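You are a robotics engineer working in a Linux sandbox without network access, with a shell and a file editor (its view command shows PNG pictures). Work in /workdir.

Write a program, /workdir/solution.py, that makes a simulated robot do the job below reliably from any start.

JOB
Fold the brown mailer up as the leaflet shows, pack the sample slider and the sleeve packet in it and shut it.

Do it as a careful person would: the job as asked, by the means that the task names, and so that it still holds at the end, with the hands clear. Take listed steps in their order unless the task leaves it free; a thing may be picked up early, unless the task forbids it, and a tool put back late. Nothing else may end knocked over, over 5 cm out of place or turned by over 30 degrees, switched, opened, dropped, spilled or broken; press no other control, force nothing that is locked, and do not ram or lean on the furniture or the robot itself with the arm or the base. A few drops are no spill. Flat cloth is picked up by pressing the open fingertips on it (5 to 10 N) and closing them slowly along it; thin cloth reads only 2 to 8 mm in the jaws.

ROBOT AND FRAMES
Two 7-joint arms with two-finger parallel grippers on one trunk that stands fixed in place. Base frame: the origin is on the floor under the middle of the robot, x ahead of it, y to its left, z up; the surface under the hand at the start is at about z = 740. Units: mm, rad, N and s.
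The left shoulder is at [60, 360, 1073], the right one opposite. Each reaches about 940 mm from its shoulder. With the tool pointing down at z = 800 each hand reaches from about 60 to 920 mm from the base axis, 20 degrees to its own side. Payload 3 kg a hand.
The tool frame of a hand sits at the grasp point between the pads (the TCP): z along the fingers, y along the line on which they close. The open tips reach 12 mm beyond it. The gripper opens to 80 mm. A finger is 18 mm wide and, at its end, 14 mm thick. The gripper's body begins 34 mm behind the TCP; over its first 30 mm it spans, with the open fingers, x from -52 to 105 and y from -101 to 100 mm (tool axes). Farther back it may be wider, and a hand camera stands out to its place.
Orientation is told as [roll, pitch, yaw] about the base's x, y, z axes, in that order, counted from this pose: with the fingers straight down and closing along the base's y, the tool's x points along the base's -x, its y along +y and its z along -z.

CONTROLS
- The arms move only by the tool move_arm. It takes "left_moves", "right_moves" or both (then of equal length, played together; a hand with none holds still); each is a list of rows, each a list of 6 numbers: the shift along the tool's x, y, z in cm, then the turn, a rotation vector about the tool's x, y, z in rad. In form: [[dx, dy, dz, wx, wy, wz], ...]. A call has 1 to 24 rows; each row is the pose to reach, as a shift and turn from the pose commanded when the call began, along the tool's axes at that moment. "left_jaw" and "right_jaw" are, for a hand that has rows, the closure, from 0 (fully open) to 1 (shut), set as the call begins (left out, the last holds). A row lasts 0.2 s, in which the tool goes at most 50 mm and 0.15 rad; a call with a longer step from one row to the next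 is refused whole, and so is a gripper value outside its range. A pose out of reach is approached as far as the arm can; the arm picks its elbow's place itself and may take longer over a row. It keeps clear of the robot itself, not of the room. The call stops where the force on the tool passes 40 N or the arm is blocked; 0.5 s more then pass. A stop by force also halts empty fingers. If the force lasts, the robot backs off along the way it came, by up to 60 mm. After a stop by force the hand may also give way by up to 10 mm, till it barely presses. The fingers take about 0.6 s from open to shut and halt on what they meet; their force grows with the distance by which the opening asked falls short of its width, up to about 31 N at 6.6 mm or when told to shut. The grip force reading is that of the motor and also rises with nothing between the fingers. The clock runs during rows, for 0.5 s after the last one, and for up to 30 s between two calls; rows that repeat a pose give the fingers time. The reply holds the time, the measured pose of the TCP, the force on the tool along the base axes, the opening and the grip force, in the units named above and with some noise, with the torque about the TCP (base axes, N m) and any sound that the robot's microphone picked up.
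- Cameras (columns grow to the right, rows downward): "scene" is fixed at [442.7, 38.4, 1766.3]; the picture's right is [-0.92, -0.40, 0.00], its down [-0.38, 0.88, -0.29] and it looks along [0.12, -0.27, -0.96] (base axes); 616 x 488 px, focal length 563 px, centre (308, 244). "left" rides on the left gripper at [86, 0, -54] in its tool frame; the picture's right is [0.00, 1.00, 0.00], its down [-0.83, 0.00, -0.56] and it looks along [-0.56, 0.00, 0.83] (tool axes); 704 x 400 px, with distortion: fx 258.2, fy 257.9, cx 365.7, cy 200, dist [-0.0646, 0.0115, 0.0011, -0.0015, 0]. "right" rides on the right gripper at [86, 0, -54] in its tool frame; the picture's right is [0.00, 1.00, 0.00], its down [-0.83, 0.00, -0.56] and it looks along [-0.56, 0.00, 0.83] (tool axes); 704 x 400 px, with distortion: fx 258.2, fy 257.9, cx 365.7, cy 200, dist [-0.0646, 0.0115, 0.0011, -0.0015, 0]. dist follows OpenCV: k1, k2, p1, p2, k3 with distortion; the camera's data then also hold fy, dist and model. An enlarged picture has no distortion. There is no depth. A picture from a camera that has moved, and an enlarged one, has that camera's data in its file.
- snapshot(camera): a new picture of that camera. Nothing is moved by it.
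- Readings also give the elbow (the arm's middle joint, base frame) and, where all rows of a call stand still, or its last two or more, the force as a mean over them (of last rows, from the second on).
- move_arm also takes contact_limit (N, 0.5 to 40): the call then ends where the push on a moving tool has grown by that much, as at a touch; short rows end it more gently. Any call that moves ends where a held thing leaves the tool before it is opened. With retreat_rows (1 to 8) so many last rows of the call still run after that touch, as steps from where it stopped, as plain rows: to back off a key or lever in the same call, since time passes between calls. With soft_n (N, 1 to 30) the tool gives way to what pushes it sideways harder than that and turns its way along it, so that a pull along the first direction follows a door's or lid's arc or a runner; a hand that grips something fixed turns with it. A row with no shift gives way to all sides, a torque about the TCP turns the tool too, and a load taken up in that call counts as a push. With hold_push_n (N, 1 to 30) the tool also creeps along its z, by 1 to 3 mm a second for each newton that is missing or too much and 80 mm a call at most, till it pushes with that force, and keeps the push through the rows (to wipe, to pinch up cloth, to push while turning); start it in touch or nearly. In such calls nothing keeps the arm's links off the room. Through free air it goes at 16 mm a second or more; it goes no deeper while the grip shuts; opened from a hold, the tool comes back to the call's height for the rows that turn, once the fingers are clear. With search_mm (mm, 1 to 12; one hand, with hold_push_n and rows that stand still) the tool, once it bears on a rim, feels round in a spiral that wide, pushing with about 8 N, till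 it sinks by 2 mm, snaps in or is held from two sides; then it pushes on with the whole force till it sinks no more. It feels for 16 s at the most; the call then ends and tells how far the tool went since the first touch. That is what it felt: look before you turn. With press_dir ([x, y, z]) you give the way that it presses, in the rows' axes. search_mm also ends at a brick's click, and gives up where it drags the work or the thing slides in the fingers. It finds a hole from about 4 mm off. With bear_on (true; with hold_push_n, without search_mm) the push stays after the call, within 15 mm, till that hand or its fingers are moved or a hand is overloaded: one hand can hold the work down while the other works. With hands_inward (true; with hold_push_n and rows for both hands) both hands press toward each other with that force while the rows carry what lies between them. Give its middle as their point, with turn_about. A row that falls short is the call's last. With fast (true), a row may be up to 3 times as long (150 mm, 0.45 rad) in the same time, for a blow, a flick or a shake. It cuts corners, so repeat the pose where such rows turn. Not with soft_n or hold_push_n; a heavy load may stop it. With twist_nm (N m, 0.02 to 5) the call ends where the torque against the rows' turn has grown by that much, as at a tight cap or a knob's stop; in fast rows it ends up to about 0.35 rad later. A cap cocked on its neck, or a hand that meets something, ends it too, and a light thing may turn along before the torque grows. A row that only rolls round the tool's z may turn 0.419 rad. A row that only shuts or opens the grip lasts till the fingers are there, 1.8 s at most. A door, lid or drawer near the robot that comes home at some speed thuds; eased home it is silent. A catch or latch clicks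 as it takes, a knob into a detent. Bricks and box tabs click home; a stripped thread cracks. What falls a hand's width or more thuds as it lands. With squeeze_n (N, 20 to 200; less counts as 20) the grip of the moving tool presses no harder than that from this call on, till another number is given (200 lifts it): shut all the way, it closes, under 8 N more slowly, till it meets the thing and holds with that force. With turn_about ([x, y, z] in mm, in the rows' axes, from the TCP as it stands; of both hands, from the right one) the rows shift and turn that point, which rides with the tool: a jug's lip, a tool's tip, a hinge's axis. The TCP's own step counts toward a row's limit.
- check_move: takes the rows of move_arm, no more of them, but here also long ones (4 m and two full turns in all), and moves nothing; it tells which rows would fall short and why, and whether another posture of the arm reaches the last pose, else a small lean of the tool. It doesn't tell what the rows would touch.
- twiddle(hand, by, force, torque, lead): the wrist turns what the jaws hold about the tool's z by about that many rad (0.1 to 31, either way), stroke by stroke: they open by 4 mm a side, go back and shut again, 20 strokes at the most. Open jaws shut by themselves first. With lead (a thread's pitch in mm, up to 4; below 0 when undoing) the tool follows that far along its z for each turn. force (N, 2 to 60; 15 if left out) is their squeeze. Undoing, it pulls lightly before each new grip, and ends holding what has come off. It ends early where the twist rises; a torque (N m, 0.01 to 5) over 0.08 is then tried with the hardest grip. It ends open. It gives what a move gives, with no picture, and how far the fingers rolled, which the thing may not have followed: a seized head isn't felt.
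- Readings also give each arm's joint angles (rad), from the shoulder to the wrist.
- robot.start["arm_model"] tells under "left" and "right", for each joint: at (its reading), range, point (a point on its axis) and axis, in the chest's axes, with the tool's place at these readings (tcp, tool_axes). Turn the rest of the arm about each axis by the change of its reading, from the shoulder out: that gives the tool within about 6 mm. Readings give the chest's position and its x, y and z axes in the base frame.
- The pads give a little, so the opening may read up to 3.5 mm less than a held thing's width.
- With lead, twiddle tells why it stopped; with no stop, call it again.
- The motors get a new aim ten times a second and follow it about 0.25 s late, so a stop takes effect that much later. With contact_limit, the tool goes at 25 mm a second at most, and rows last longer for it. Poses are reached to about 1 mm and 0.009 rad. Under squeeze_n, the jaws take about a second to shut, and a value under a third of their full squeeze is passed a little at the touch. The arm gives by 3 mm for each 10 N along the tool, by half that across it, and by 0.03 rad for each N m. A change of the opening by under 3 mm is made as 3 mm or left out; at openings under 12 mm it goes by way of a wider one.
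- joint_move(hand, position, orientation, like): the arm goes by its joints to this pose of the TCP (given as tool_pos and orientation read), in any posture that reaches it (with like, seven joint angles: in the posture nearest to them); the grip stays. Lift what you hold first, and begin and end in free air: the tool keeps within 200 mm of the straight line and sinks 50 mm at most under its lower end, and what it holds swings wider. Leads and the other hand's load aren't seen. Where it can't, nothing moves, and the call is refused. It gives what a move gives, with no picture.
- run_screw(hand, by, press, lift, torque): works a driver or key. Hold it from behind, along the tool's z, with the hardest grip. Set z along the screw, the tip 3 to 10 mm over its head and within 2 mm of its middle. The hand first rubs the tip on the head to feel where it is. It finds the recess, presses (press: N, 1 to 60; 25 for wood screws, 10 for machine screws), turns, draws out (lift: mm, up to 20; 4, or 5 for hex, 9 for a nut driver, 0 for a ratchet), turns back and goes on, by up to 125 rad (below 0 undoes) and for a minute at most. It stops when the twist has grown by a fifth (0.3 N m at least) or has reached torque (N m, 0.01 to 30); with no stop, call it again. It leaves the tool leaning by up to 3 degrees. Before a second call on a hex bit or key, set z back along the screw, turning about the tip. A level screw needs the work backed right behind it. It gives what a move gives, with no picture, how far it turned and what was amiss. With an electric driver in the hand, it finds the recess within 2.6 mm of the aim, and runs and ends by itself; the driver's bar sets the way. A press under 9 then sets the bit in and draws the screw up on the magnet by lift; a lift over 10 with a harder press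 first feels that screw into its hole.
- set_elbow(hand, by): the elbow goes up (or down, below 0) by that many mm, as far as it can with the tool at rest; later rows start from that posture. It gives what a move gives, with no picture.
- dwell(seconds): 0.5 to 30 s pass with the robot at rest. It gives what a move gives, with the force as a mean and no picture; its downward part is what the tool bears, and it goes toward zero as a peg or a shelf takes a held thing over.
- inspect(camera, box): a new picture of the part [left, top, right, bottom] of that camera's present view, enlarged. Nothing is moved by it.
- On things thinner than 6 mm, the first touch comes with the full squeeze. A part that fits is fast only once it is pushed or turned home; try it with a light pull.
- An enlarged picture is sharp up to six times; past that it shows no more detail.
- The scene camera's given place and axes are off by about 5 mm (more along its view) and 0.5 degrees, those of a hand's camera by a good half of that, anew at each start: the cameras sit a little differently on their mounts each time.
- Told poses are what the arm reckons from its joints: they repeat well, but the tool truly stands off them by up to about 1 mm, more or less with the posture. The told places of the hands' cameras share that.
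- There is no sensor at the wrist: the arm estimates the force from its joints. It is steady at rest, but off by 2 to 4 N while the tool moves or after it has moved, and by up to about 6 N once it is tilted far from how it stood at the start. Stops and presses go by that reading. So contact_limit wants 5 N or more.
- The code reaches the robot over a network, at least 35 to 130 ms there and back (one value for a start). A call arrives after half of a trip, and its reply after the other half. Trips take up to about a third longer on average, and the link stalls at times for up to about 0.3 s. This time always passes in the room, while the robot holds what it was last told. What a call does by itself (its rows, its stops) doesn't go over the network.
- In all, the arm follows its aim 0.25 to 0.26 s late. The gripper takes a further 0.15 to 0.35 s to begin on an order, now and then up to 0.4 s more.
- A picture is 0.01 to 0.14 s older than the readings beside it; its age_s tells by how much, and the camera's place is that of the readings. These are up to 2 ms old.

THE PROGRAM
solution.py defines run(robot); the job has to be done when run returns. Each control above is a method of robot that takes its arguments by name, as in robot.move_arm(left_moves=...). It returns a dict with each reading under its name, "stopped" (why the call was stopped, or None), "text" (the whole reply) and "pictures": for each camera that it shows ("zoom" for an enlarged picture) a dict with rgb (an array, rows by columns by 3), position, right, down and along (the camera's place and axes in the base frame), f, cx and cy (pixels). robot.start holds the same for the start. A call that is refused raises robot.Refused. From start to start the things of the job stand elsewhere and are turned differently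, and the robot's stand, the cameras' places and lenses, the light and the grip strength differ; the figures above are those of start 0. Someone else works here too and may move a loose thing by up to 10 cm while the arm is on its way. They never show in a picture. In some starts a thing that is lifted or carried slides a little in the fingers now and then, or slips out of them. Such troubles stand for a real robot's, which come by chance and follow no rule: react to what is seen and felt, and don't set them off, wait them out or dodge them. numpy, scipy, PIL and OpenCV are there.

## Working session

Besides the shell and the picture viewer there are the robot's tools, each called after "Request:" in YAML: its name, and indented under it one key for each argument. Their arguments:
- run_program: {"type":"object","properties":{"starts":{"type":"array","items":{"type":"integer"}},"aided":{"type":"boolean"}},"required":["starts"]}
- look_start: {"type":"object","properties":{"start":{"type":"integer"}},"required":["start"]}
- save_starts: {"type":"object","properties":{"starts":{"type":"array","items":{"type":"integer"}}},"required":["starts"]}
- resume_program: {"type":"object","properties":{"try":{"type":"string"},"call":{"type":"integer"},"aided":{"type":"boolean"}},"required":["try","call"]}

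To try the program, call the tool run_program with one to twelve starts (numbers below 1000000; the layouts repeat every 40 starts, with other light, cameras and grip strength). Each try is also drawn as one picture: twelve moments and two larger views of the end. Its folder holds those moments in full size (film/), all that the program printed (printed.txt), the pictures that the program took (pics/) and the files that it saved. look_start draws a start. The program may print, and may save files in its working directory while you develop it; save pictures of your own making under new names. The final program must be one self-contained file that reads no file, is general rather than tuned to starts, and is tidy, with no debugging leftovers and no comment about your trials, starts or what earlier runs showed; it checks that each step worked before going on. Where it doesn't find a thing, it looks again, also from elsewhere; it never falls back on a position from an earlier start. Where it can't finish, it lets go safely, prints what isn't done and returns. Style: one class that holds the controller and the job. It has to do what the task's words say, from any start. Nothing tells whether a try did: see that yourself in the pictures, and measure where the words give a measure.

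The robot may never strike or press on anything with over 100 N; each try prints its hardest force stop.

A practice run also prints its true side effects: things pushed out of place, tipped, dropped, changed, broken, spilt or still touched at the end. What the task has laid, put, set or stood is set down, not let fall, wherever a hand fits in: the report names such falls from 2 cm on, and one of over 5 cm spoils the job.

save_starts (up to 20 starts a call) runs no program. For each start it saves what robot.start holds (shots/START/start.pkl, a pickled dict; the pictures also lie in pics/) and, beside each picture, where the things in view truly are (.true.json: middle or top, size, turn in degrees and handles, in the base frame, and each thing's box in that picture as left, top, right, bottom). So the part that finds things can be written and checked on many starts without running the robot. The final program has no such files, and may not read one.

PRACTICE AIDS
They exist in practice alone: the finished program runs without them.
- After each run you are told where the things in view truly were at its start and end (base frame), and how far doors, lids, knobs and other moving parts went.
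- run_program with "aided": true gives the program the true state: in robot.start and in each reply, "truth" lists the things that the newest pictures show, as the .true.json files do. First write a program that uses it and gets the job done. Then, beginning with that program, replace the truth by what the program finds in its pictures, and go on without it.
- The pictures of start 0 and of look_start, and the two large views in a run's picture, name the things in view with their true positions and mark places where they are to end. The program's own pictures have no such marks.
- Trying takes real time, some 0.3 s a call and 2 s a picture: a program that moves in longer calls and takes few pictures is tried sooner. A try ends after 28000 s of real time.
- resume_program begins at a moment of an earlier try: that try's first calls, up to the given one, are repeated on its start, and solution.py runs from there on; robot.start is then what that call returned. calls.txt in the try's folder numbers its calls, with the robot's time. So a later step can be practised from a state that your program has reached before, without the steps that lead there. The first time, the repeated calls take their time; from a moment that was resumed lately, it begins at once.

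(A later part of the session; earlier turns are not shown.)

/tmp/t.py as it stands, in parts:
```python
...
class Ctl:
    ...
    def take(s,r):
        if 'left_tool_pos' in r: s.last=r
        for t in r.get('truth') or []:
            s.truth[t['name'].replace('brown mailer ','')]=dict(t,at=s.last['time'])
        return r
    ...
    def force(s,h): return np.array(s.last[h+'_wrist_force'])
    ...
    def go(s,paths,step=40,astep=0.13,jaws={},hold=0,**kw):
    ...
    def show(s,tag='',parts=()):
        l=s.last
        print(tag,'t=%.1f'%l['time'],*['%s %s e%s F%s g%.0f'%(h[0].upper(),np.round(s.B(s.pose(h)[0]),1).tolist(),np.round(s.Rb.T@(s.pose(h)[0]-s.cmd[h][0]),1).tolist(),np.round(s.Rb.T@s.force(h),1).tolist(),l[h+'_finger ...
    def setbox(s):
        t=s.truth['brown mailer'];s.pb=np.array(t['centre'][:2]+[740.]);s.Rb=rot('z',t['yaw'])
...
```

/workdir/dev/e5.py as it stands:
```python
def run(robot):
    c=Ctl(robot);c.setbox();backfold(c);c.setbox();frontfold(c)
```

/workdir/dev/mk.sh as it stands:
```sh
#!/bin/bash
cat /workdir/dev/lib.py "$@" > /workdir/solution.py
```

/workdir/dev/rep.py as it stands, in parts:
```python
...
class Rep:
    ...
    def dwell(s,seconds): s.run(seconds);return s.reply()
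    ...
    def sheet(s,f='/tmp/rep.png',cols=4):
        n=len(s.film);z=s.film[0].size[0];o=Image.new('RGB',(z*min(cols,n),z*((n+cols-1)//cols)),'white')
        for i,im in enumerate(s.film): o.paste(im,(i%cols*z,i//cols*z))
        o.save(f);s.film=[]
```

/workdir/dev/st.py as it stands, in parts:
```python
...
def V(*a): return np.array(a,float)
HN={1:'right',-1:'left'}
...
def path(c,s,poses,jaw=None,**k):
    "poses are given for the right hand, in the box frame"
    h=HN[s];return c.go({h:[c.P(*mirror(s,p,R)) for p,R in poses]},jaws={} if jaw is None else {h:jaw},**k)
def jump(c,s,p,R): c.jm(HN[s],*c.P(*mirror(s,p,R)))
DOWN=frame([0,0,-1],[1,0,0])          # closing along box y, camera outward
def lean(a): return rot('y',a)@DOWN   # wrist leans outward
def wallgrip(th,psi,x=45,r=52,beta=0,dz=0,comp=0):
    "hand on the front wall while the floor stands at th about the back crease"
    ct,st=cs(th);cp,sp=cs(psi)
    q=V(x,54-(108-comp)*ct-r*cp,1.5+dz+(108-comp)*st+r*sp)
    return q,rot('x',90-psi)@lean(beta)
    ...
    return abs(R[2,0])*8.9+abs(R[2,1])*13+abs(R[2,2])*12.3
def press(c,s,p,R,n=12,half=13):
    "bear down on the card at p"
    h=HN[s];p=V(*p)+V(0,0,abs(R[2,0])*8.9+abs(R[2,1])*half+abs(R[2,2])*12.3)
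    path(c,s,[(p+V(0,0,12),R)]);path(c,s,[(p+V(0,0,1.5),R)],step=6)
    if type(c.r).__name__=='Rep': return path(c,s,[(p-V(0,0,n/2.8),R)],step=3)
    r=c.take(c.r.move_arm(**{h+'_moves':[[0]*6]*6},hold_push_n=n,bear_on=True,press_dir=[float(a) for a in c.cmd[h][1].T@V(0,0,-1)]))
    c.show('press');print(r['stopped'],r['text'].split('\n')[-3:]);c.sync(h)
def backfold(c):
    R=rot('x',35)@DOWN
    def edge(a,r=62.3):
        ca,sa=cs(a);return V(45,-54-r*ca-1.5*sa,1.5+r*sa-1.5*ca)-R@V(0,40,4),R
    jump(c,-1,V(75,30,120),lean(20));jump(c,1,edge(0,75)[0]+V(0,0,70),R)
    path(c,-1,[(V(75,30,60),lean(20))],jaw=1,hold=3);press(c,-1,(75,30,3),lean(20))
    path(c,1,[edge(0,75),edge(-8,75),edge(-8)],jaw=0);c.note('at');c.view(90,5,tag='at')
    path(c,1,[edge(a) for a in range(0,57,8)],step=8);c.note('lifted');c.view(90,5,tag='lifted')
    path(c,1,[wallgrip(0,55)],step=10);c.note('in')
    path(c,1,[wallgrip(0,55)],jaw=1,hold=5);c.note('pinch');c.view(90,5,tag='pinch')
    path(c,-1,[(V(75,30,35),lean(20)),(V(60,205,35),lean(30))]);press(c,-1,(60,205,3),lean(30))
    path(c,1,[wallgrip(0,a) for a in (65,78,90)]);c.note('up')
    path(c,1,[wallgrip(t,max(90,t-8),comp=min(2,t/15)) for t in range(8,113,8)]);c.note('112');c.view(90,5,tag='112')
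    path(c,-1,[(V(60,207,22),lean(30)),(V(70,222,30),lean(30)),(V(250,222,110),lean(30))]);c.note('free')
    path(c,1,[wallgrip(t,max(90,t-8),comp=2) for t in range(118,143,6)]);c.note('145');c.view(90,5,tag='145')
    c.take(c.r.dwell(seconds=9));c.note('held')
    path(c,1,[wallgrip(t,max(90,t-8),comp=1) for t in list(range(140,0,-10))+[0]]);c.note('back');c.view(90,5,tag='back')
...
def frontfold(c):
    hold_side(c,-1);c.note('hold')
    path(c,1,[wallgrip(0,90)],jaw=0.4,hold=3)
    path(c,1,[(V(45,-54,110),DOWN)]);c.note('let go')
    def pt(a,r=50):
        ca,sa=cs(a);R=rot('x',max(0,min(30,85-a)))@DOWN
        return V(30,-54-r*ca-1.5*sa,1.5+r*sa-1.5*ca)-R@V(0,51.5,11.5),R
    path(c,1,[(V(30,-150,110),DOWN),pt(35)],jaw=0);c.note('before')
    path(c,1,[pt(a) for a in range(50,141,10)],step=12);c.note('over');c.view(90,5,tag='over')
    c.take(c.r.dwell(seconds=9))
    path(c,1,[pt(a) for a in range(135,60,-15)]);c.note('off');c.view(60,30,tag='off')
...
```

Request:
resume_program:
  try: "runs/023_start6"
  call: 44
  aided: true

```text
start 6: the program ran to its end; ended at 138 s after 30 calls; force stops 1, the hardest at 40 N; side effects: sample box left inner is still touched; picture: runs/025_start6/film.png
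truly, at the start (base frame, mm): brown mailer middle [496.0, 14.0, 741.0], turned 90.0 degrees; sample slider middle [631.0, 370.0, 749.0], turned -123.0 degrees; brown mailer inside top [492.0, 14.0, 743.0], turned 90.0 degrees; sleeve packet middle [674.0, -159.0, 749.0], turned -146.0 degrees; brown mailer left front ear middle [580.0, -100.0, 741.0], turned to -0.0 degrees (shut 90.0, open 0.0); brown mailer left wall top middle [496.0, -146.0, 741.0], turned to 0.0 degrees (shut 90.0, open 0.0); brown mailer left inner wall middle [496.0, -180.0, 741.0], turned to 0.0 degrees (shut 90.0, open 0.0); brown mailer left outer wall middle [496.0, -111.0, 741.0], turned to -0.0 degrees (shut 90.0, open 0.0); brown mailer front wall middle [581.0, 14.0, 741.0], turned to 0.0 degrees (shut 90.0, open 0.0); brown mailer left back ear middle [412.0, -100.0, 741.0], turned to 0.0 degrees (shut 90.0, open 0.0); brown mailer right inner wall middle [496.0, 208.0, 741.0], turned to 0.0 degrees (shut 90.0, open 0.0); brown mailer right wall top middle [496.0, 174.0, 741.0], turned to 0.0 degrees (shut 90.0, open 0.0); brown mailer right front ear middle [580.0, 128.0, 741.0], turned to -0.0 degrees (shut 90.0, open 0.0); brown mailer right outer wall middle [496.0, 139.0, 741.0], turned to -0.0 degrees (shut 90.0, open 0.0); brown mailer back wall middle [410.0, 14.0, 741.0], turned to -0.0 degrees (shut 90.0, open 0.0); brown mailer right back ear middle [412.0, 128.0, 741.0], turned to -0.0 degrees (shut 90.0, open 0.0)
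truly, at the end (base frame, mm): brown mailer middle [431.0, -2.0, 742.0], turned -85.0 degrees; sample slider middle [631.0, 370.0, 749.0], turned -123.0 degrees; brown mailer inside top [435.0, -1.0, 743.0], turned -85.0 degrees; sleeve packet middle [674.0, -159.0, 749.0], turned -146.0 degrees; brown mailer left inner wall middle [413.0, 192.0, 741.0], turned to 0.4 degrees (shut 90.0, open 0.0); brown mailer left wall top middle [416.0, 157.0, 741.0], turned to -0.4 degrees (shut 90.0, open 0.0); brown mailer left outer wall middle [419.0, 123.0, 742.0], turned to -0.0 degrees (shut 90.0, open 0.0); brown mailer front wall middle [346.0, -10.0, 742.0], turned to 0.4 degrees (shut 90.0, open 0.0); brown mailer left back ear middle [504.0, 119.0, 742.0], turned to 1.1 degrees (shut 90.0, open 0.0); brown mailer left front ear middle [337.0, 104.0, 742.0], turned to 0.5 degrees (shut 90.0, open 0.0); brown mailer right outer wall middle [442.0, -126.0, 742.0], turned to 0.1 degrees (shut 90.0, open 0.0); brown mailer right front ear middle [357.0, -123.0, 742.0], turned to 0.8 degrees (shut 90.0, open 0.0); brown mailer back wall middle [516.0, 6.0, 741.0], turned to 0.0 degrees (shut 90.0, open 0.0); brown mailer right wall top middle [445.0, -161.0, 742.0], turned to 0.0 degrees (shut 90.0, open 0.0); brown mailer right back ear middle [525.0, -107.0, 742.0], turned to 0.1 degrees (shut 90.0, open 0.0); brown mailer right inner wall middle [448.0, -195.0, 742.0], turned to -0.1 degrees (shut 90.0, open 0.0)
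truly, parts that move: brown mailer left front ear turns from 90 (shut) to 0 (open) degrees: -0 at the start, -0 to 0.6 on the way, 0.5 at the end; brown mailer left wall top turns from 90 (shut) to 0 (open) degrees: 0 at the start, -0.4 to 0.3 on the way, -0.4 at the end; brown mailer left inner wall turns from 90 (shut) to 0 (open) degrees: 0 at the start, 0 to 0.4 on the way, 0.4 at the end; brown mailer left outer wall turns from 90 (shut) to 0 (open) degrees: -0 at the start, -0 to 10.2 on the way, -0 at the end; brown mailer front wall turns from 90 (shut) to 0 (open) degrees: 0 at the start, 0 to 14.3 on the way, 0.4 at the end; brown mailer left back ear turns from 90 (shut) to 0 (open) degrees: 0 at the start, 0 to 9.7 on the way, 1.1 at the end; brown mailer right inner wall turns from 90 (shut) to 0 (open) degrees: 0 at the start, -0.1 to 0 on the way, -0.1 at the end; brown mailer right wall top turns from 90 (shut) to 0 (open) degrees: 0 at the start, 0 to 0.1 on the way, 0 at the end
press t=74.2 L [-75.0, 30.1, 17.4] e[0.0, 0.1, -1.7] F[-0.2, -3.1, 10.9] g0 R [45.5, -99.0, 96.4] e[0.5, -0.5, 0.2] F[0.0, 0.4, -3.0] g0 {}
None ['chest position: [-0.3, -0.2, 1072.9]', 'chest axes: [[1.0, 0.0, 0.0002], [0.0, 1.0, 0.0], [-0.0002, 0.0, 1.0]]', 'stops so far: 1, the hardest at 40 N']
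  NOTE ['stopped in row 4 (left hand): at 40 N ']
[at] t=76 box=[1.0, -0.0, 2.0],-90.0 L F[1, -1, 1] g10 R F[-1, 0, -3] g80 
[lifted] t=79 box=[1.0, 14.0, 23.0],-83.0 L F[0, 5, 12] g0 R F[5, -6, -4] g80 front=14 back=6 L.outer=10 L.back ear=10 L.wing=8
[in] t=81 box=[3.0, 9.0, 1.0],-85.0 L F[0, 2, 3] g0 R F[0, 1, -1] g80 
[pinch] t=84 box=[3.0, 9.0, 1.0],-85.0 L F[0, 2, 3] g0 R F[0, 1, -1] g0 
press t=89.3 L [-60.3, 204.9, 17.8] e[-0.3, -0.1, -1.8] F[0.3, -3.9, 10.7] g0 R [44.8, -85.0, 44.2] e[-0.2, -1.2, 0.1] F[0.9, -0.5, -3.4] g0 {}
None ['chest position: [-0.2, 0.1, 1073.0]', 'chest axes: [[1.0, 0.0, 0.0002], [0.0, 1.0, 0.0], [-0.0002, 0.0, 1.0]]', 'stops so far: 2, the hardest at 40 N']
[up] t=91 box=[3.0, 9.0, 2.0],-85.0 L F[0, -4, 10] g0 R F[1, -1, -1] g0 
[112] t=95 box=[3.0, 9.0, 2.0],-85.0 L F[2, 0, 9] g0 R F[0, 1, -1] g0 
[free] t=97 box=[3.0, 10.0, 2.0],-85.0 L F[1, -1, 2] g0 R F[1, 1, -1] g0 
[145] t=98 box=[3.0, 10.0, 2.0],-85.0 L F[0, 0, 2] g0 R F[-1, 3, 0] g0 
[held] t=108 box=[3.0, 10.0, 2.0],-85.0 L F[0, 0, 2] g0 R F[-1, 3, 0] g0 
[back] t=112 box=[3.0, 10.0, 2.0],-85.0 L F[0, -1, 1] g0 R F[-1, 2, -1] g0 
press t=118.5 L [-178.6, -0.9, 15.1] e[1.4, -0.9, -1.7] F[-1.2, -1.9, 14.1] g80 R [36.2, -67.6, 53.1] e[-0.1, -1.2, -0.4] F[0.5, 1.2, -1.0] g0 {}
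None ['chest position: [-0.2, 0.1, 1073.0]', 'chest axes: [[1.0, 0.0, 0.0002], [0.0, 1.0, 0.0], [-0.0002, 0.0, 1.0]]', 'stops so far: 2, the hardest at 40 N']
[hold] t=118 box=[0.0, 0.0, 2.0],-85.0 L F[-1, -2, 14] g80 R F[1, 1, -1] g0 
[let go] t=121 box=[0.0, 0.0, 2.0],-85.0 L F[-1, -1, 13] g80 R F[-1, 1, -1] g48 
[before] t=123 box=[0.0, 0.0, 2.0],-85.0 L F[-1, -2, 13] g80 R F[0, 1, -1] g80 
[over] t=126 box=[0.0, 0.0, 2.0],-85.0 L F[-1, -2, 14] g80 R F[0, -1, -2] g80 
[off] t=138 box=[0.0, 0.0, 2.0],-85.0 L F[-1, -2, 14] g80 R F[-1, 1, -1] g80
```

```bash
cd /workdir; sed -n 44,56p runs/025_start6/calls.txt; cat > dev/e6.py <<'E'
def run(robot):
    c=Ctl(robot);c.setbox()
    jump(c,-1,V(75,30,120),lean(20));jump(c,1,V(200,-50,200),DOWN)
    path(c,-1,[(V(75,30,60),lean(20))],jaw=1,hold=3)
    for p,a in(((75,30,3),20),((60,0,3),20),((60,0,3),0)):
        press(c,-1,p,lean(a))
        for i in range(4):
            r=c.take(robot.dwell(seconds=0.7));c.show('d');print(r['stopped'],r['left_gripper_force'],r['left_torque'])
        path(c,-1,[(V(*p)+V(0,0,40),lean(a))])
E
sed -i "s/;print(r\['stopped'\],r\['text'\].split('\\\\n')\[-3:\])//" dev/st.py; grep -n "c.show('press')" dev/st.py; dev/mk.sh dev/st.py dev/e6.py
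```

```text
44 64.0 s joint_move
45 66.2 s joint_move
46 68.9 s joint_move
47 70.5 s move_arm
48 71.3 s move_arm
49 72.3 s move_arm
50 74.2 s move_arm
51 75.5 s move_arm
52 79.3 s move_arm
53 80.9 s move_arm
54 83.7 s move_arm
55 85.7 s move_arm
56 86.5 s move_arm
27:    c.show('press');c.sync(h)
```

Request:
resume_program:
  try: "runs/023_start6"
  call: 44
  aided: true

```text
start 6: the program ran to its end; ended at 100 s after 27 calls; force stops 2, the hardest at 40 N; side effects: none; picture: runs/026_start6/film.png
truly, at the start (base frame, mm): brown mailer middle [496.0, 14.0, 741.0], turned 90.0 degrees; sample slider middle [631.0, 370.0, 749.0], turned -123.0 degrees; brown mailer inside top [492.0, 14.0, 743.0], turned 90.0 degrees; sleeve packet middle [674.0, -159.0, 749.0], turned -146.0 degrees; brown mailer left front ear middle [580.0, -100.0, 741.0], turned to -0.0 degrees (shut 90.0, open 0.0); brown mailer left wall top middle [496.0, -146.0, 741.0], turned to 0.0 degrees (shut 90.0, open 0.0); brown mailer left inner wall middle [496.0, -180.0, 741.0], turned to 0.0 degrees (shut 90.0, open 0.0); brown mailer left outer wall middle [496.0, -111.0, 741.0], turned to -0.0 degrees (shut 90.0, open 0.0); brown mailer front wall middle [581.0, 14.0, 741.0], turned to 0.0 degrees (shut 90.0, open 0.0); brown mailer left back ear middle [412.0, -100.0, 741.0], turned to 0.0 degrees (shut 90.0, open 0.0); brown mailer right inner wall middle [496.0, 208.0, 741.0], turned to 0.0 degrees (shut 90.0, open 0.0); brown mailer right wall top middle [496.0, 174.0, 741.0], turned to 0.0 degrees (shut 90.0, open 0.0); brown mailer right front ear middle [580.0, 128.0, 741.0], turned to -0.0 degrees (shut 90.0, open 0.0); brown mailer right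 outer wall middle [496.0, 139.0, 741.0], turned to -0.0 degrees (shut 90.0, open 0.0); brown mailer back wall middle [410.0, 14.0, 741.0], turned to -0.0 degrees (shut 90.0, open 0.0); brown mailer right back ear middle [412.0, 128.0, 741.0], turned to -0.0 degrees (shut 90.0, open 0.0)
truly, at the end (base frame, mm): brown mailer middle [421.0, 0.0, 742.0], turned -90.0 degrees; sample slider middle [631.0, 370.0, 749.0], turned -123.0 degrees; brown mailer inside top [425.0, 0.0, 743.0], turned -90.0 degrees; sleeve packet middle [674.0, -159.0, 749.0], turned -146.0 degrees; brown mailer left outer wall middle [421.0, 125.0, 742.0], turned to 0.0 degrees (shut 90.0, open 0.0); brown mailer left wall top middle [421.0, 160.0, 742.0], turned to 0.2 degrees (shut 90.0, open 0.0); brown mailer left back ear middle [505.0, 114.0, 742.0], turned to 1.2 degrees (shut 90.0, open 0.0); brown mailer front wall middle [336.0, 0.0, 742.0], turned to 0.0 degrees (shut 90.0, open 0.0); brown mailer back wall middle [507.0, 0.0, 741.0], turned to 0.0 degrees (shut 90.0, open 0.0); brown mailer left inner wall middle [421.0, 194.0, 742.0], turned to 0.0 degrees (shut 90.0, open 0.0); brown mailer left lid wing middle [591.0, 105.0, 742.0], turned to 0.1 degrees (shut 90.0, open 0.0); brown mailer lid middle [591.0, 0.0, 742.0], turned to 0.0 degrees (shut 90.0, open 0.0); brown mailer right outer wall middle [421.0, -125.0, 742.0], turned to -0.0 degrees (shut 90.0, open 0.0); brown mailer right front ear middle [337.0, -113.0, 742.0], turned to 0.9 degrees (shut 90.0, open 0.0); brown mailer right back ear middle [505.0, -114.0, 742.0], turned to 0.1 degrees (shut 90.0, open 0.0); brown mailer right inner wall middle [421.0, -194.0, 742.0], turned to 0.0 degrees (shut 90.0, open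 0.0)
truly, parts that move: brown mailer left front ear turns from 90 (shut) to 0 (open) degrees: -0 at the start, -0 to -0 on the way, 0 at the end; brown mailer left wall top turns from 90 (shut) to 0 (open) degrees: 0 at the start, 0 to 0.3 on the way, 0.2 at the end; brown mailer left inner wall turns from 90 (shut) to 0 (open) degrees: 0 at the start, 0 to 0 on the way, 0 at the end; brown mailer left outer wall turns from 90 (shut) to 0 (open) degrees: -0 at the start, -0 to -0 on the way, 0 at the end; brown mailer front wall turns from 90 (shut) to 0 (open) degrees: 0 at the start, 0 to 0 on the way, 0 at the end; brown mailer left back ear turns from 90 (shut) to 0 (open) degrees: 0 at the start, 0 to 1.2 on the way, 1.2 at the end; brown mailer right inner wall turns from 90 (shut) to 0 (open) degrees: 0 at the start, 0 to 0 on the way, 0 at the end; brown mailer right wall top turns from 90 (shut) to 0 (open) degrees: 0 at the start, 0 to 0.1 on the way, 0.1 at the end
 e[-0.0, -0.2, -1.7] F[-0.7, -1.6, 11.0] g0 R [199.6, -50.4, 199.6] e[-0.4, -0.4, -0.4] F[-0.5, 0.8, -1.9] g0 {}
d t=75.4 L [-75.0, 29.8, 17.4] e[0.0, 0.0, 0.0] F[-0.7, -1.6, 11.3] g0 R [199.6, -50.4, 199.6] e[-0.4, -0.4, -0.4] F[-0.5, 0.7, -1.9] g0 {}
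None 25.9 [0.51, -0.01, 0.26]
d t=76.7 L [-75.0, 29.8, 17.4] e[0.0, 0.0, 0.0] F[-0.8, -1.7, 11.2] g0 R [199.6, -50.4, 199.6] e[-0.4, -0.4, -0.4] F[-0.6, 0.8, -1.9] g0 {}
None 25.8 [0.49, -0.03, 0.23]
d t=78.0 L [-75.0, 29.8, 17.4] e[0.0, 0.0, 0.0] F[-0.6, -1.6, 11.1] g0 R [199.6, -50.4, 199.6] e[-0.4, -0.4, -0.4] F[-0.5, 0.7, -1.9] g0 {}
None 25.9 [0.51, -0.02, 0.24]
d t=79.3 L [-75.0, 29.8, 17.4] e[0.0, 0.0, 0.0] F[-0.8, -1.5, 11.1] g0 R [199.6, -50.4, 199.6] e[-0.4, -0.4, -0.4] F[-0.5, 0.8, -1.9] g0 {}
None 25.4 [0.5, -0.02, 0.23]
  NOTE ['stopped in row 2 (left hand): at 40 N ']
press t=84.1 L [-60.2, 0.1, 17.3] e[0.1, 0.5, -0.5] F[0.9, -1.3, 11.7] g0 R [200.0, -50.5, 199.6] e[-0.0, -0.2, 0.0] F[-0.8, 2.0, -0.9] g0 {}
d t=85.4 L [-60.2, 0.1, 17.3] e[0.0, 0.0, 0.0] F[1.1, -1.3, 11.8] g0 R [200.0, -50.5, 199.6] e[-0.0, -0.2, 0.0] F[-0.7, 2.0, -1.0] g0 {}
None 0.0 [0.81, -0.08, 0.0]
d t=86.7 L [-60.2, 0.1, 17.3] e[0.0, 0.0, 0.0] F[1.0, -1.3, 11.8] g0 R [200.0, -50.5, 199.6] e[-0.0, -0.2, 0.0] F[-0.8, 2.1, -1.0] g0 {}
None 0.0 [0.8, -0.07, -0.01]
d t=88.0 L [-60.2, 0.1, 17.3] e[0.0, 0.0, 0.0] F[1.1, -1.1, 11.6] g0 R [200.0, -50.5, 199.6] e[-0.0, -0.2, 0.0] F[-0.8, 2.0, -0.9] g0 {}
None 0.0 [0.81, -0.07, -0.01]
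d t=89.3 L [-60.2, 0.1, 17.3] e[0.0, 0.0, 0.0] F[0.9, -1.2, 11.7] g0 R [200.0, -50.5, 199.6] e[-0.0, -0.2, 0.0] F[-0.8, 2.0, -1.0] g0 {}
None 0.1 [0.79, -0.08, -0.01]
  NOTE ['stopped in row 2 (left hand): at 40 N ']
press t=94.4 L [-60.2, 0.2, 15.2] e[0.2, 0.2, -0.1] F[-2.3, -2.1, 11.8] g0 R [200.0, -50.5, 199.6] e[-0.1, -0.2, 0.1] F[0.3, 1.2, -0.7] g0 {}
d t=95.7 L [-60.2, 0.2, 15.2] e[0.0, 0.0, 0.0] F[-2.1, -2.1, 11.8] g0 R [200.0, -50.5, 199.6] e[-0.1, -0.2, 0.1] F[0.2, 1.2, -0.7] g0 {}
None 0.2 [0.24, 0.02, 0.01]
d t=97.0 L [-60.2, 0.2, 15.2] e[0.0, 0.0, 0.0] F[-2.1, -2.0, 11.7] g0 R [200.0, -50.5, 199.6] e[-0.1, -0.2, 0.1] F[0.2, 1.2, -0.7] g0 {}
None 0.2 [0.22, 0.02, 0.0]
d t=98.3 L [-60.2, 0.2, 15.2] e[0.0, 0.0, 0.0] F[-2.2, -2.0, 11.8] g0 R [200.0, -50.5, 199.6] e[-0.1, -0.2, 0.1] F[0.2, 1.2, -0.7] g0 {}
None 0.1 [0.22, 0.02, 0.0]
d t=99.6 L [-60.2, 0.2, 15.2] e[0.0, 0.0, 0.0] F[-2.0, -2.0, 11.7] g0 R [200.0, -50.5, 199.7] e[-0.1, -0.2, 0.2] F[0.2, 1.2, -0.7] g0 {}
None 0.1 [0.23, 0.01, -0.01]
```

```bash
cd /workdir; python - <<'E'
s=open('dev/st.py').read()
a=s.index('def press(');b=s.index('def backfold')
s=s[:a]+'''def press(c,s,p,R,n=12,half=13):
    "bear down on the card at p"
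    h=HN[s];p=V(*p)+V(0,0,abs(R[2,0])*8.9+abs(R[2,1])*half+abs(R[2,2])*12.3)
    path(c,s,[(p+V(0,0,12),R)]);path(c,s,[(p+V(0,0,3),R)],step=5)
    path(c,s,[(p-V(0,0,n/2.8),R)],step=1.2);print('press',h,c.force(h))
def jaw(c,s,v): c.go({HN[s]:[c.cmd[HN[s]]]},jaws={HN[s]:v})
'''+s[b:]
s=s.replace("path(c,-1,[(V(75,30,60),lean(20))],jaw=1,hold=3);","jaw(c,-1,1);jaw(c,1,0);")
open('dev/st.py','w').write(s)
E
dev/mk.sh dev/st.py dev/e5.py
```

```text
(no output)
```

Request:
resume_program:
  try: "runs/023_start6"
  call: 44
  aided: true

```text
start 6: the program ran to its end; ended at 140 s after 31 calls; force stops 1, the hardest at 40 N; side effects: sample box left inner is still touched; picture: runs/027_start6/film.png
truly, at the start (base frame, mm): brown mailer middle [496.0, 14.0, 741.0], turned 90.0 degrees; sample slider middle [631.0, 370.0, 749.0], turned -123.0 degrees; brown mailer inside top [492.0, 14.0, 743.0], turned 90.0 degrees; sleeve packet middle [674.0, -159.0, 749.0], turned -146.0 degrees; brown mailer left front ear middle [580.0, -100.0, 741.0], turned to -0.0 degrees (shut 90.0, open 0.0); brown mailer left wall top middle [496.0, -146.0, 741.0], turned to 0.0 degrees (shut 90.0, open 0.0); brown mailer left inner wall middle [496.0, -180.0, 741.0], turned to 0.0 degrees (shut 90.0, open 0.0); brown mailer left outer wall middle [496.0, -111.0, 741.0], turned to -0.0 degrees (shut 90.0, open 0.0); brown mailer front wall middle [581.0, 14.0, 741.0], turned to 0.0 degrees (shut 90.0, open 0.0); brown mailer left back ear middle [412.0, -100.0, 741.0], turned to 0.0 degrees (shut 90.0, open 0.0); brown mailer right inner wall middle [496.0, 208.0, 741.0], turned to 0.0 degrees (shut 90.0, open 0.0); brown mailer right wall top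 middle [496.0, 174.0, 741.0], turned to 0.0 degrees (shut 90.0, open 0.0); brown mailer right front ear middle [580.0, 128.0, 741.0], turned to -0.0 degrees (shut 90.0, open 0.0); brown mailer right outer wall middle [496.0, 139.0, 741.0], turned to -0.0 degrees (shut 90.0, open 0.0); brown mailer back wall middle [410.0, 14.0, 741.0], turned to -0.0 degrees (shut 90.0, open 0.0); brown mailer right back ear middle [412.0, 128.0, 741.0], turned to -0.0 degrees (shut 90.0, open 0.0)
truly, at the end (base frame, mm): brown mailer middle [542.0, -16.0, 742.0], turned -88.0 degrees; sample slider middle [631.0, 370.0, 749.0], turned -123.0 degrees; brown mailer inside top [546.0, -16.0, 743.0], turned -88.0 degrees; sleeve packet middle [691.0, -194.0, 749.0], turned -169.0 degrees; brown mailer left inner wall middle [536.0, 178.0, 742.0], turned to 0.2 degrees (shut 90.0, open 0.0); brown mailer left wall top middle [537.0, 144.0, 742.0], turned to -0.3 degrees (shut 90.0, open 0.0); brown mailer left outer wall middle [538.0, 109.0, 742.0], turned to 0.0 degrees (shut 90.0, open 0.0); brown mailer front wall middle [459.0, -18.0, 755.0], turned to 24.8 degrees (shut 90.0, open 0.0); brown mailer left front ear middle [457.0, 95.0, 754.0], turned to 0.1 degrees (shut 90.0, open 0.0); brown mailer right front ear middle [464.0, -132.0, 755.0], turned to 1.2 degrees (shut 90.0, open 0.0); brown mailer left back ear middle [622.0, 101.0, 743.0], turned to 1.1 degrees (shut 90.0, open 0.0); brown mailer right outer wall middle [545.0, -141.0, 742.0], turned to 0.1 degrees (shut 90.0, open 0.0); brown mailer back wall middle [627.0, -13.0, 743.0], turned to 2.7 degrees (shut 90.0, open 0.0); brown mailer right wall top middle [547.0, -176.0, 742.0], turned to 0.1 degrees (shut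 90.0, open 0.0); brown mailer right back ear middle [629.0, -127.0, 743.0], turned to 1.2 degrees (shut 90.0, open 0.0); brown mailer right inner wall middle [548.0, -210.0, 742.0], turned to -0.0 degrees (shut 90.0, open 0.0)
truly, parts that move: brown mailer left front ear turns from 90 (shut) to 0 (open) degrees: -0 at the start, -0 to 0.2 on the way, 0.1 at the end; brown mailer left wall top turns from 90 (shut) to 0 (open) degrees: 0 at the start, -0.7 to 0.3 on the way, -0.3 at the end; brown mailer left inner wall turns from 90 (shut) to 0 (open) degrees: 0 at the start, 0 to 0.4 on the way, 0.2 at the end; brown mailer left outer wall turns from 90 (shut) to 0 (open) degrees: -0 at the start, -0.1 to 5.7 on the way, 0 at the end; brown mailer front wall turns from 90 (shut) to 0 (open) degrees: 0 at the start, 0 to 71 on the way, 24.8 at the end; brown mailer left back ear turns from 90 (shut) to 0 (open) degrees: 0 at the start, 0 to 5.3 on the way, 1.1 at the end; brown mailer right inner wall turns from 90 (shut) to 0 (open) degrees: 0 at the start, 0 to 0 on the way, -0 at the end; brown mailer right wall top turns from 90 (shut) to 0 (open) degrees: 0 at the start, 0 to 0.1 on the way, 0.1 at the end
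press left [ 0.   0.9 13.2]
[at] t=77 box=[0.0, 0.0, 1.0],-90.0 L F[-1, 0, 13] g0 R F[0, -1, -3] g80 
[lifted] t=81 box=[2.0, 9.0, 13.0],-86.0 L F[-1, 4, 17] g0 R F[3, -4, -3] g80 front=34 back=3 L.outer=6 L.back ear=5 L.wing=4
[in] t=82 box=[2.0, 6.0, 1.0],-87.0 L F[-1, 3, 12] g0 R F[0, -1, -3] g80 front=13
[pinch] t=85 box=[4.0, 18.0, 2.0],-80.0 L F[0, 3, 11] g0 R F[0, -4, -2] g5 front=35
press left [-3.   1.1 13.3]
[up] t=92 box=[10.0, 35.0, 1.0],-84.0 L F[1, 3, 8] g0 R F[3, -9, 10] g5 front=48
[112] t=96 box=[20.0, 71.0, 52.0],-81.0 L F[5, -1, 11] g0 R F[-9, -2, 3] g5 front=71 back=68
  NOTE ['stopped in row 3 (right hand): the held thing left the tool; the commanded pose is now the measured one']
[free] t=97 box=[18.0, 111.0, 25.0],-90.0 L F[1, 0, 1] g0 R F[0, 0, 0] g0 front=33 back=26
[145] t=99 box=[18.0, 111.0, 25.0],-90.0 L F[1, 0, 2] g0 R F[0, 4, 2] g0 front=33 back=26
[held] t=109 box=[18.0, 111.0, 25.0],-90.0 L F[1, 0, 2] g0 R F[-1, 3, 2] g0 front=33 back=26
[back] t=113 box=[18.0, 108.0, 20.0],-90.0 L F[1, 0, 2] g0 R F[0, 0, -2] g0 front=33 back=20
press left [-3.1  2.1 17.4]
[hold] t=119 box=[-0.0, -2.0, 2.0],-91.0 L F[-2, -3, 17] g80 R F[1, 0, 0] g0 front=33 back=3
[let go] t=123 box=[-0.0, -2.0, 2.0],-91.0 L F[-2, -3, 18] g80 R F[0, 1, -2] g48 front=33 back=3
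  NOTE ['stopped in row 8 (left hand): at 40 N ']
[before] t=125 box=[-1.0, 13.0, 2.0],-88.0 L F[1, 0, 2] g80 R F[0, 0, -2] g80 front=25 back=3
[over] t=129 box=[-1.0, 13.0, 2.0],-88.0 L F[2, 0, 3] g80 R F[0, 1, -2] g80 front=25 back=3 lid=-3
[off] t=140 box=[-1.0, 13.0, 2.0],-88.0 L F[1, 0, 3] g80 R F[1, 1, -2] g80 front=25 back=3
```

```bash
cd /workdir; cat > dev/t.sh <<'E'
#!/bin/bash
# run an experiment on the local replica; REP holds its arguments
cd /workdir/dev; (cat lib.py "$@"; echo "
if __name__=='__main__':
    from rep import Rep,K
    r=Rep($REP);t0=time.time();run(r);print('real %.0f s'%(time.time()-t0))
    if r.film: r.sheet()") > /tmp/t$$.py; PYTHONPATH=/workdir/dev:$PYTHONPATH python /tmp/t$$.py; rm /tmp/t$$.py
E
for a in "" "k=K*1.5,mu=0.4,pad=0.8" ; do echo "== $a"; REP=$a dev/t.sh st.py e5.py | head -9; done
```

```text
== 
press left [ 4.08690376e-03 -4.83312173e-02  1.07532457e+01]
[at] t=9 box=[0.0, -0.0, 1.5],-90.0 L F[0, 0, 11] g-0 R F[0, 0, 0] g80 
       L.tipa|floor 5.4, L.tipb|floor 5.4
[lifted] t=13 box=[0.1, 0.2, 1.6],-89.8 L F[0, 0, 11] g-0 R F[1, -1, -1] g80 front=55
       L.tipa|floor 5.6, L.tipb|floor 6.0, R.tipa|front 1.9
[in] t=15 box=[0.1, 0.2, 1.5],-89.8 L F[0, 0, 11] g-0 R F[0, 0, 0] g80 front=25
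       L.tipa|floor 6.9, L.tipb|floor 6.1, R.tipa|front 1.8
[pinch] t=16 box=[0.3, 0.6, 1.5],-89.6 L F[0, 0, 11] g-0 R F[0, 0, 2] g3 front=55
       L.tipa|floor 5.5, L.tipb|floor 5.9, R.tipa|front 30.7, R.tipb|front 31.4
== k=K*1.5,mu=0.4,pad=0.8
press left [ 8.53624297e-03 -4.83867403e-02  1.07541253e+01]
[at] t=9 box=[-0.0, -0.0, 1.5],-90.0 L F[0, 0, 11] g-0 R F[0, 0, 0] g80 
       L.tipa|floor 5.4, L.tipb|floor 5.4
[lifted] t=13 box=[0.3, 0.7, 2.1],-89.6 L F[0, 1, 11] g-0 R F[2, -2, -1] g80 front=54
       L.tipa|floor 5.5, L.tipb|floor 6.2, R.tipa|front 2.7
[in] t=15 box=[0.5, 1.0, 1.5],-89.4 L F[1, 1, 11] g-0 R F[0, 0, 0] g80 front=25
       L.tipa|floor 6.6, L.tipb|floor 6.4, R.tipa|front 2.8
[pinch] t=16 box=[1.5, 2.6, 1.5],-88.4 L F[2, 1, 11] g-0 R F[0, 3, 5] g3 front=54
       L.tipa|floor 5.7, L.tipb|floor 7.2, R.tipa|front 28.5, R.tipb|front 34.0
```

```bash
cd /workdir; python - <<'E'
s=open('dev/st.py').read()
s=s.replace("jump(c,-1,V(75,30,120),lean(20))","jump(c,-1,V(45,0,120),lean(30))").replace("jaw(c,-1,1);jaw(c,1,0);press(c,-1,(75,30,3),lean(20))","jaw(c,-1,0.25);jaw(c,1,0);press(c,-1,(45,0,3),lean(30),20)")
s=s.replace("return V(45,-54-r*ca","return V(55,-54-r*ca").replace("def wallgrip(th,psi,x=45","def wallgrip(th,psi,x=55").replace("V(45,-54,110)","V(55,-54,110)")
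s=s.replace("path(c,-1,[(V(75,30,35),lean(20)),(V(60,205,35),lean(30))]);press(c,-1,(60,205,3),lean(30))","path(c,-1,[(V(45,0,35),lean(30)),(V(60,205,35),lean(30))],jaw=0.6);press(c,-1,(60,205,3),lean(30),15)")
s=s.replace("path(c,-1,[(V(60,207,22),lean(30)),(V(70,222,30),lean(30)),(V(250,222,110),lean(30))])","path(c,-1,[(V(60,205,22),lean(30)),(V(70,232,30),lean(30)),(V(250,232,110),lean(30))])")
open('dev/st.py','w').write(s)
E
REP="k=K*1.5,mu=0.4,pad=0.8" dev/t.sh st.py e5.py | cut -c1-200; dev/mk.sh dev/st.py dev/e5.py
```

```text
press left [ 3.79509783e-03 -2.97882165e-02  1.86202578e+01]
[at] t=10 box=[-0.0, 0.0, 1.5],-90.0 L F[0, 0, 19] g60 R F[0, 0, 0] g80 
       L.tipa|floor 9.3, L.tipb|floor 9.3
[lifted] t=13 box=[0.8, 4.9, 7.2],-87.6 L F[0, 9, 27] g60 R F[6, -13, -6] g81 front=41 L.back ear=3 L.outer=4 L.wing=3
       L.tipa|floor 19.4, L.tipb|floor 9.4, R.tipa|front 14.9, L.palm|front 12.1, L.outer|L.front ear 7.7
[in] t=15 box=[-0.1, 2.7, 1.5],-88.9 L F[-1, 5, 19] g60 R F[0, 0, 0] g80 front=18 L.back ear=3 L.outer=3 L.wing=3
       L.tipa|floor 18.5, L.palm|front 10.8, R.tipa|front 12.6, L.outer|L.front ear 6.8, L.tipb|floor 10.9
[pinch] t=17 box=[-0.2, 6.3, 2.8],-87.4 L F[-2, 11, 23] g60 R F[5, -10, -5] g7 front=42 L.back ear=3 L.outer=3 L.wing=3
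       L.tipa|floor 15.5, L.tipb|floor 17.4, R.tipa|front 37.0, L.palm|front 16.4, R.tipb|front 25.0, L.outer|L.front ear 0.7
press left [-0.02105986 -0.05806525 13.65315389]
[up] t=24 box=[-0.9, 5.7, 1.5],-88.7 L F[0, 0, 14] g32 R F[-3, 4, 15] g4 front=84 L.front ear=-4 L.back ear=3 L.outer=2 L.wing=3
       L.palm|front 11.6, R.tipa|front 33.9, R.tipb|front 34.6, L.outer|L.front ear 2.1, L.tipb|lid 7.1, L.tipa|lid 4.5, L.tipa|tuck flap 2.1
[112] t=27 box=[-1.6, 76.2, 54.0],-88.5 L F[1, 3, 14] g32 R F[-11, 4, 31] g3 back=106 L.front ear=-4 L.wing=3
       R.tipa|front 35.2, R.tipb|front 34.0, L.outer|L.front ear 0.3, L.tipa|lid 5.0, L.tipb|lid 7.5, L.tipa|tuck flap 2.3, L.outer|L.back ear 3.6
[free] t=29 box=[-1.5, 77.1, 53.7],-88.7 L F[0, 0, 0] g32 R F[-10, 5, 30] g3 back=106 L.front ear=-4 L.wing=3
       R.tipa|front 32.8, R.tipb|front 29.7, L.tipa|lid 2.1, L.tipb|lid 5.0, L.tipa|tuck flap 1.6, L.outer|L.back ear 2.4
[145] t=31 box=[0.9, 96.8, 43.8],-90.0 L F[0, 0, 0] g32 R F[0, 1, 9] g2 front=-9 back=134 lid=11 L.front ear=-4 L.wing=3
       R.tipa|front 46.2, R.tipb|front 40.6, floor|R.back ear 40.1, floor|L.back ear 40.0, R.outer|R.back ear 31.5, L.outer|L.back ear 27.8
[held] t=40 box=[0.3, 98.7, 46.7],-90.2 L F[0, 0, 0] g32 R F[-1, -1, 5] g3 front=-12 back=132 lid=14 R.back ear=-2 L.front ear=-3 L.back ear=-2 L.wing=3
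       floor|R.back ear 22.3, floor|L.back ear 22.3, R.tipa|front 41.0, R.tipb|front 35.8, R.outer|R.back ear 13.9, L.outer|L.back ear 13.2
[back] t=44 box=[0.9, 0.7, 6.7],-90.0 L F[0, 0, 0] g32 R F[0, -1, 2] g3 front=84 back=70 L.front ear=-3 L.wing=3
       floor|R.back ear 10.0, floor|L.back ear 9.9, R.tipa|front 35.9, R.tipb|front 31.4, R.outer|R.back ear 8.7, L.outer|L.back ear 3.5
press left [-1.16476744 -0.70893613 13.97494843]
[hold] t=50 box=[-0.2, 0.6, 10.0],-89.8 L F[1, -1, 14] g80 R F[-2, 0, -1] g3 front=89 back=70 L.front ear=-3 L.outer=-5 L.inner=4 L.wing=3
       R.tipa|front 31.6, R.tipb|front 31.0, L.tipb|L.inner 7.0, L.tipa|L.inner 7.0
[let go] t=52 box=[0.0, 2.6, 2.7],-89.3 L F[1, 0, 14] g80 R F[0, 0, 0] g48 front=48 back=70 L.front ear=-3 L.outer=-3 L.wing=3
       R.tipa|front 30.9, R.tipb|front 31.1, L.tipa|L.inner 12.0, L.tipb|L.inner 7.8, R.shanka|front 2.8, L.palm|L.lid wing 3.1
[before] t=54 box=[-0.1, 2.5, 2.6],-89.3 L F[1, 0, 14] g80 R F[0, -1, 0] g80 front=48 back=70 L.front ear=-3 L.outer=-3 L.wing=3
       L.tipa|L.inner 7.0, L.tipb|L.inner 7.1, R.tipa|front 1.2
[over] t=57 box=[-1.7, 19.5, 1.5],-84.4 L F[0, 2, 14] g80 R F[-2, -3, 8] g80 front=128 back=55 L.front ear=-3 L.wing=3
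       R.tipa|front 6.6, L.tipa|L.inner 12.6, L.tipb|L.inner 7.6, R.palm|lid 0.8, R.outer|R.front ear 0.3
[off] t=68 box=[-2.1, 19.6, 1.5],-84.3 L F[0, 1, 14] g80 R F[0, 0, 0] g80 front=75 back=60 L.front ear=-3 L.wing=3
       R.tipa|front 6.5, R.outer|R.front ear 0.3, R.palm|lid 0.7, L.tipa|L.inner 6.8, L.tipb|L.inner 7.4, L.outer|L.back ear 0.3
real 13 s
```

Request:
resume_program:
  try: "runs/023_start6"
  call: 44
  aided: true

```text
start 6: the program ran to its end; ended at 142 s after 31 calls; force stops 0; side effects: sample box left inner is still touched; picture: runs/028_start6/film.png
truly, at the start (base frame, mm): brown mailer middle [496.0, 14.0, 741.0], turned 90.0 degrees; sample slider middle [631.0, 370.0, 749.0], turned -123.0 degrees; brown mailer inside top [492.0, 14.0, 743.0], turned 90.0 degrees; sleeve packet middle [674.0, -159.0, 749.0], turned -146.0 degrees; brown mailer left front ear middle [580.0, -100.0, 741.0], turned to -0.0 degrees (shut 90.0, open 0.0); brown mailer left wall top middle [496.0, -146.0, 741.0], turned to 0.0 degrees (shut 90.0, open 0.0); brown mailer left inner wall middle [496.0, -180.0, 741.0], turned to 0.0 degrees (shut 90.0, open 0.0); brown mailer left outer wall middle [496.0, -111.0, 741.0], turned to -0.0 degrees (shut 90.0, open 0.0); brown mailer front wall middle [581.0, 14.0, 741.0], turned to 0.0 degrees (shut 90.0, open 0.0); brown mailer left back ear middle [412.0, -100.0, 741.0], turned to 0.0 degrees (shut 90.0, open 0.0); brown mailer right inner wall middle [496.0, 208.0, 741.0], turned to 0.0 degrees (shut 90.0, open 0.0); brown mailer right wall top middle [496.0, 174.0, 741.0], turned to 0.0 degrees (shut 90.0, open 0.0); brown mailer right front ear middle [580.0, 128.0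, 741.0], turned to -0.0 degrees (shut 90.0, open 0.0); brown mailer right outer wall middle [496.0, 139.0, 741.0], turned to -0.0 degrees (shut 90.0, open 0.0); brown mailer back wall middle [410.0, 14.0, 741.0], turned to -0.0 degrees (shut 90.0, open 0.0); brown mailer right back ear middle [412.0, 128.0, 741.0], turned to -0.0 degrees (shut 90.0, open 0.0)
truly, at the end (base frame, mm): brown mailer middle [439.0, 0.0, 742.0], turned -86.0 degrees; sample slider middle [631.0, 370.0, 749.0], turned -123.0 degrees; brown mailer inside top [443.0, 1.0, 743.0], turned -86.0 degrees; sleeve packet middle [674.0, -159.0, 749.0], turned -146.0 degrees; brown mailer left inner wall middle [426.0, 194.0, 741.0], turned to 0.6 degrees (shut 90.0, open 0.0); brown mailer left wall top middle [428.0, 160.0, 741.0], turned to -0.5 degrees (shut 90.0, open 0.0); brown mailer front wall middle [379.0, -4.0, 772.0], turned to 79.2 degrees (shut 90.0, open 0.0); brown mailer left outer wall middle [431.0, 125.0, 742.0], turned to -0.0 degrees (shut 90.0, open 0.0); brown mailer left front ear middle [372.0, 110.0, 771.0], turned to -0.0 degrees (shut 90.0, open 0.0); brown mailer right front ear middle [387.0, -117.0, 771.0], turned to -0.1 degrees (shut 90.0, open 0.0); brown mailer left back ear middle [500.0, 119.0, 768.0], turned to 0.0 degrees (shut 90.0, open 0.0); brown mailer back wall middle [509.0, 5.0, 769.0], turned to 59.7 degrees (shut 90.0, open 0.0); brown mailer right outer wall middle [447.0, -124.0, 742.0], turned to 0.0 degrees (shut 90.0, open 0.0); brown mailer right back ear middle [516.0, -108.0, 768.0], turned to 0.2 degrees (shut 90.0, open 0.0); brown mailer right wall top middle [450.0, -159.0, 742.0], turned to 0.1 degrees (shut 90.0, open 0.0); brown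 mailer lid middle [551.0, 8.0, 841.0], turned to -0.2 degrees (shut 90.0, open 0.0)
truly, parts that move: brown mailer left front ear turns from 90 (shut) to 0 (open) degrees: -0 at the start, -0 to -0 on the way, -0 at the end; brown mailer left wall top turns from 90 (shut) to 0 (open) degrees: 0 at the start, -0.5 to 0.3 on the way, -0.5 at the end; brown mailer left inner wall turns from 90 (shut) to 0 (open) degrees: 0 at the start, 0 to 0.6 on the way, 0.6 at the end; brown mailer left outer wall turns from 90 (shut) to 0 (open) degrees: -0 at the start, -0.1 to 1.8 on the way, -0 at the end; brown mailer front wall turns from 90 (shut) to 0 (open) degrees: 0 at the start, -4.2 to 134.1 on the way, 79.2 at the end; brown mailer left back ear turns from 90 (shut) to 0 (open) degrees: 0 at the start, 0 to 1.6 on the way, 0 at the end; brown mailer right inner wall turns from 90 (shut) to 0 (open) degrees: 0 at the start, 0 to 0 on the way, 0 at the end; brown mailer right wall top turns from 90 (shut) to 0 (open) degrees: 0 at the start, 0 to 0.1 on the way, 0.1 at the end
press left [-4.3  1.8 23.8]
[at] t=78 box=[0.0, 0.0, 1.0],-90.0 L F[-1, -4, 24] g60 R F[-1, 0, -2] g80 
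[lifted] t=82 box=[1.0, 4.0, 4.0],-88.0 L F[0, 2, 25] g60 R F[2, -8, -9] g80 front=46
[in] t=84 box=[0.0, 4.0, 1.0],-89.0 L F[0, 2, 21] g60 R F[-1, -2, -2] g80 front=20
[pinch] t=86 box=[0.0, 5.0, 2.0],-88.0 L F[0, 6, 20] g59 R F[4, -8, -2] g4 front=46
press left [-3.6  1.8 14.1]
[up] t=94 box=[0.0, 6.0, 1.0],-89.0 L F[-2, -4, 15] g32 R F[-2, 3, 10] g3 front=86
[112] t=98 box=[0.0, 77.0, 54.0],-88.0 L F[-1, 2, 13] g32 R F[-3, 5, 21] g3 back=104
[free] t=100 box=[0.0, 78.0, 54.0],-89.0 L F[0, 1, 2] g32 R F[-4, 5, 21] g3 back=105
[145] t=102 box=[3.0, 90.0, 39.0],-90.0 L F[-1, 1, 2] g32 R F[0, 5, 12] g3 R.outer=-3 front=-4 back=138 lid=4
[held] t=112 box=[3.0, 90.0, 39.0],-90.0 L F[-1, 1, 2] g32 R F[1, 5, 12] g3 R.outer=-3 front=-4 back=139 lid=4
[back] t=116 box=[2.0, 3.0, 1.0],-90.0 L F[-1, 0, 2] g32 R F[5, 0, 15] g3 front=89 back=68
press left [-2.3  1.6 18.5]
[hold] t=123 box=[0.0, 0.0, 1.0],-90.0 L F[-2, -2, 18] g80 R F[4, 0, 15] g3 front=88 back=68
[let go] t=126 box=[0.0, 2.0, 2.0],-90.0 L F[-1, -1, 18] g80 R F[-1, 1, -1] g48 front=50 back=68
[before] t=128 box=[0.0, 2.0, 2.0],-90.0 L F[-1, -2, 18] g80 R F[-1, 0, -2] g80 front=50 back=68
[over] t=131 box=[-1.0, 15.0, 1.0],-86.0 L F[1, 1, 18] g80 R F[-1, -1, 3] g80 front=134 back=54
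[off] t=142 box=[-1.0, 15.0, 2.0],-86.0 L F[1, 2, 16] g80 R F[-1, 2, -1] g80 front=79 back=60
```

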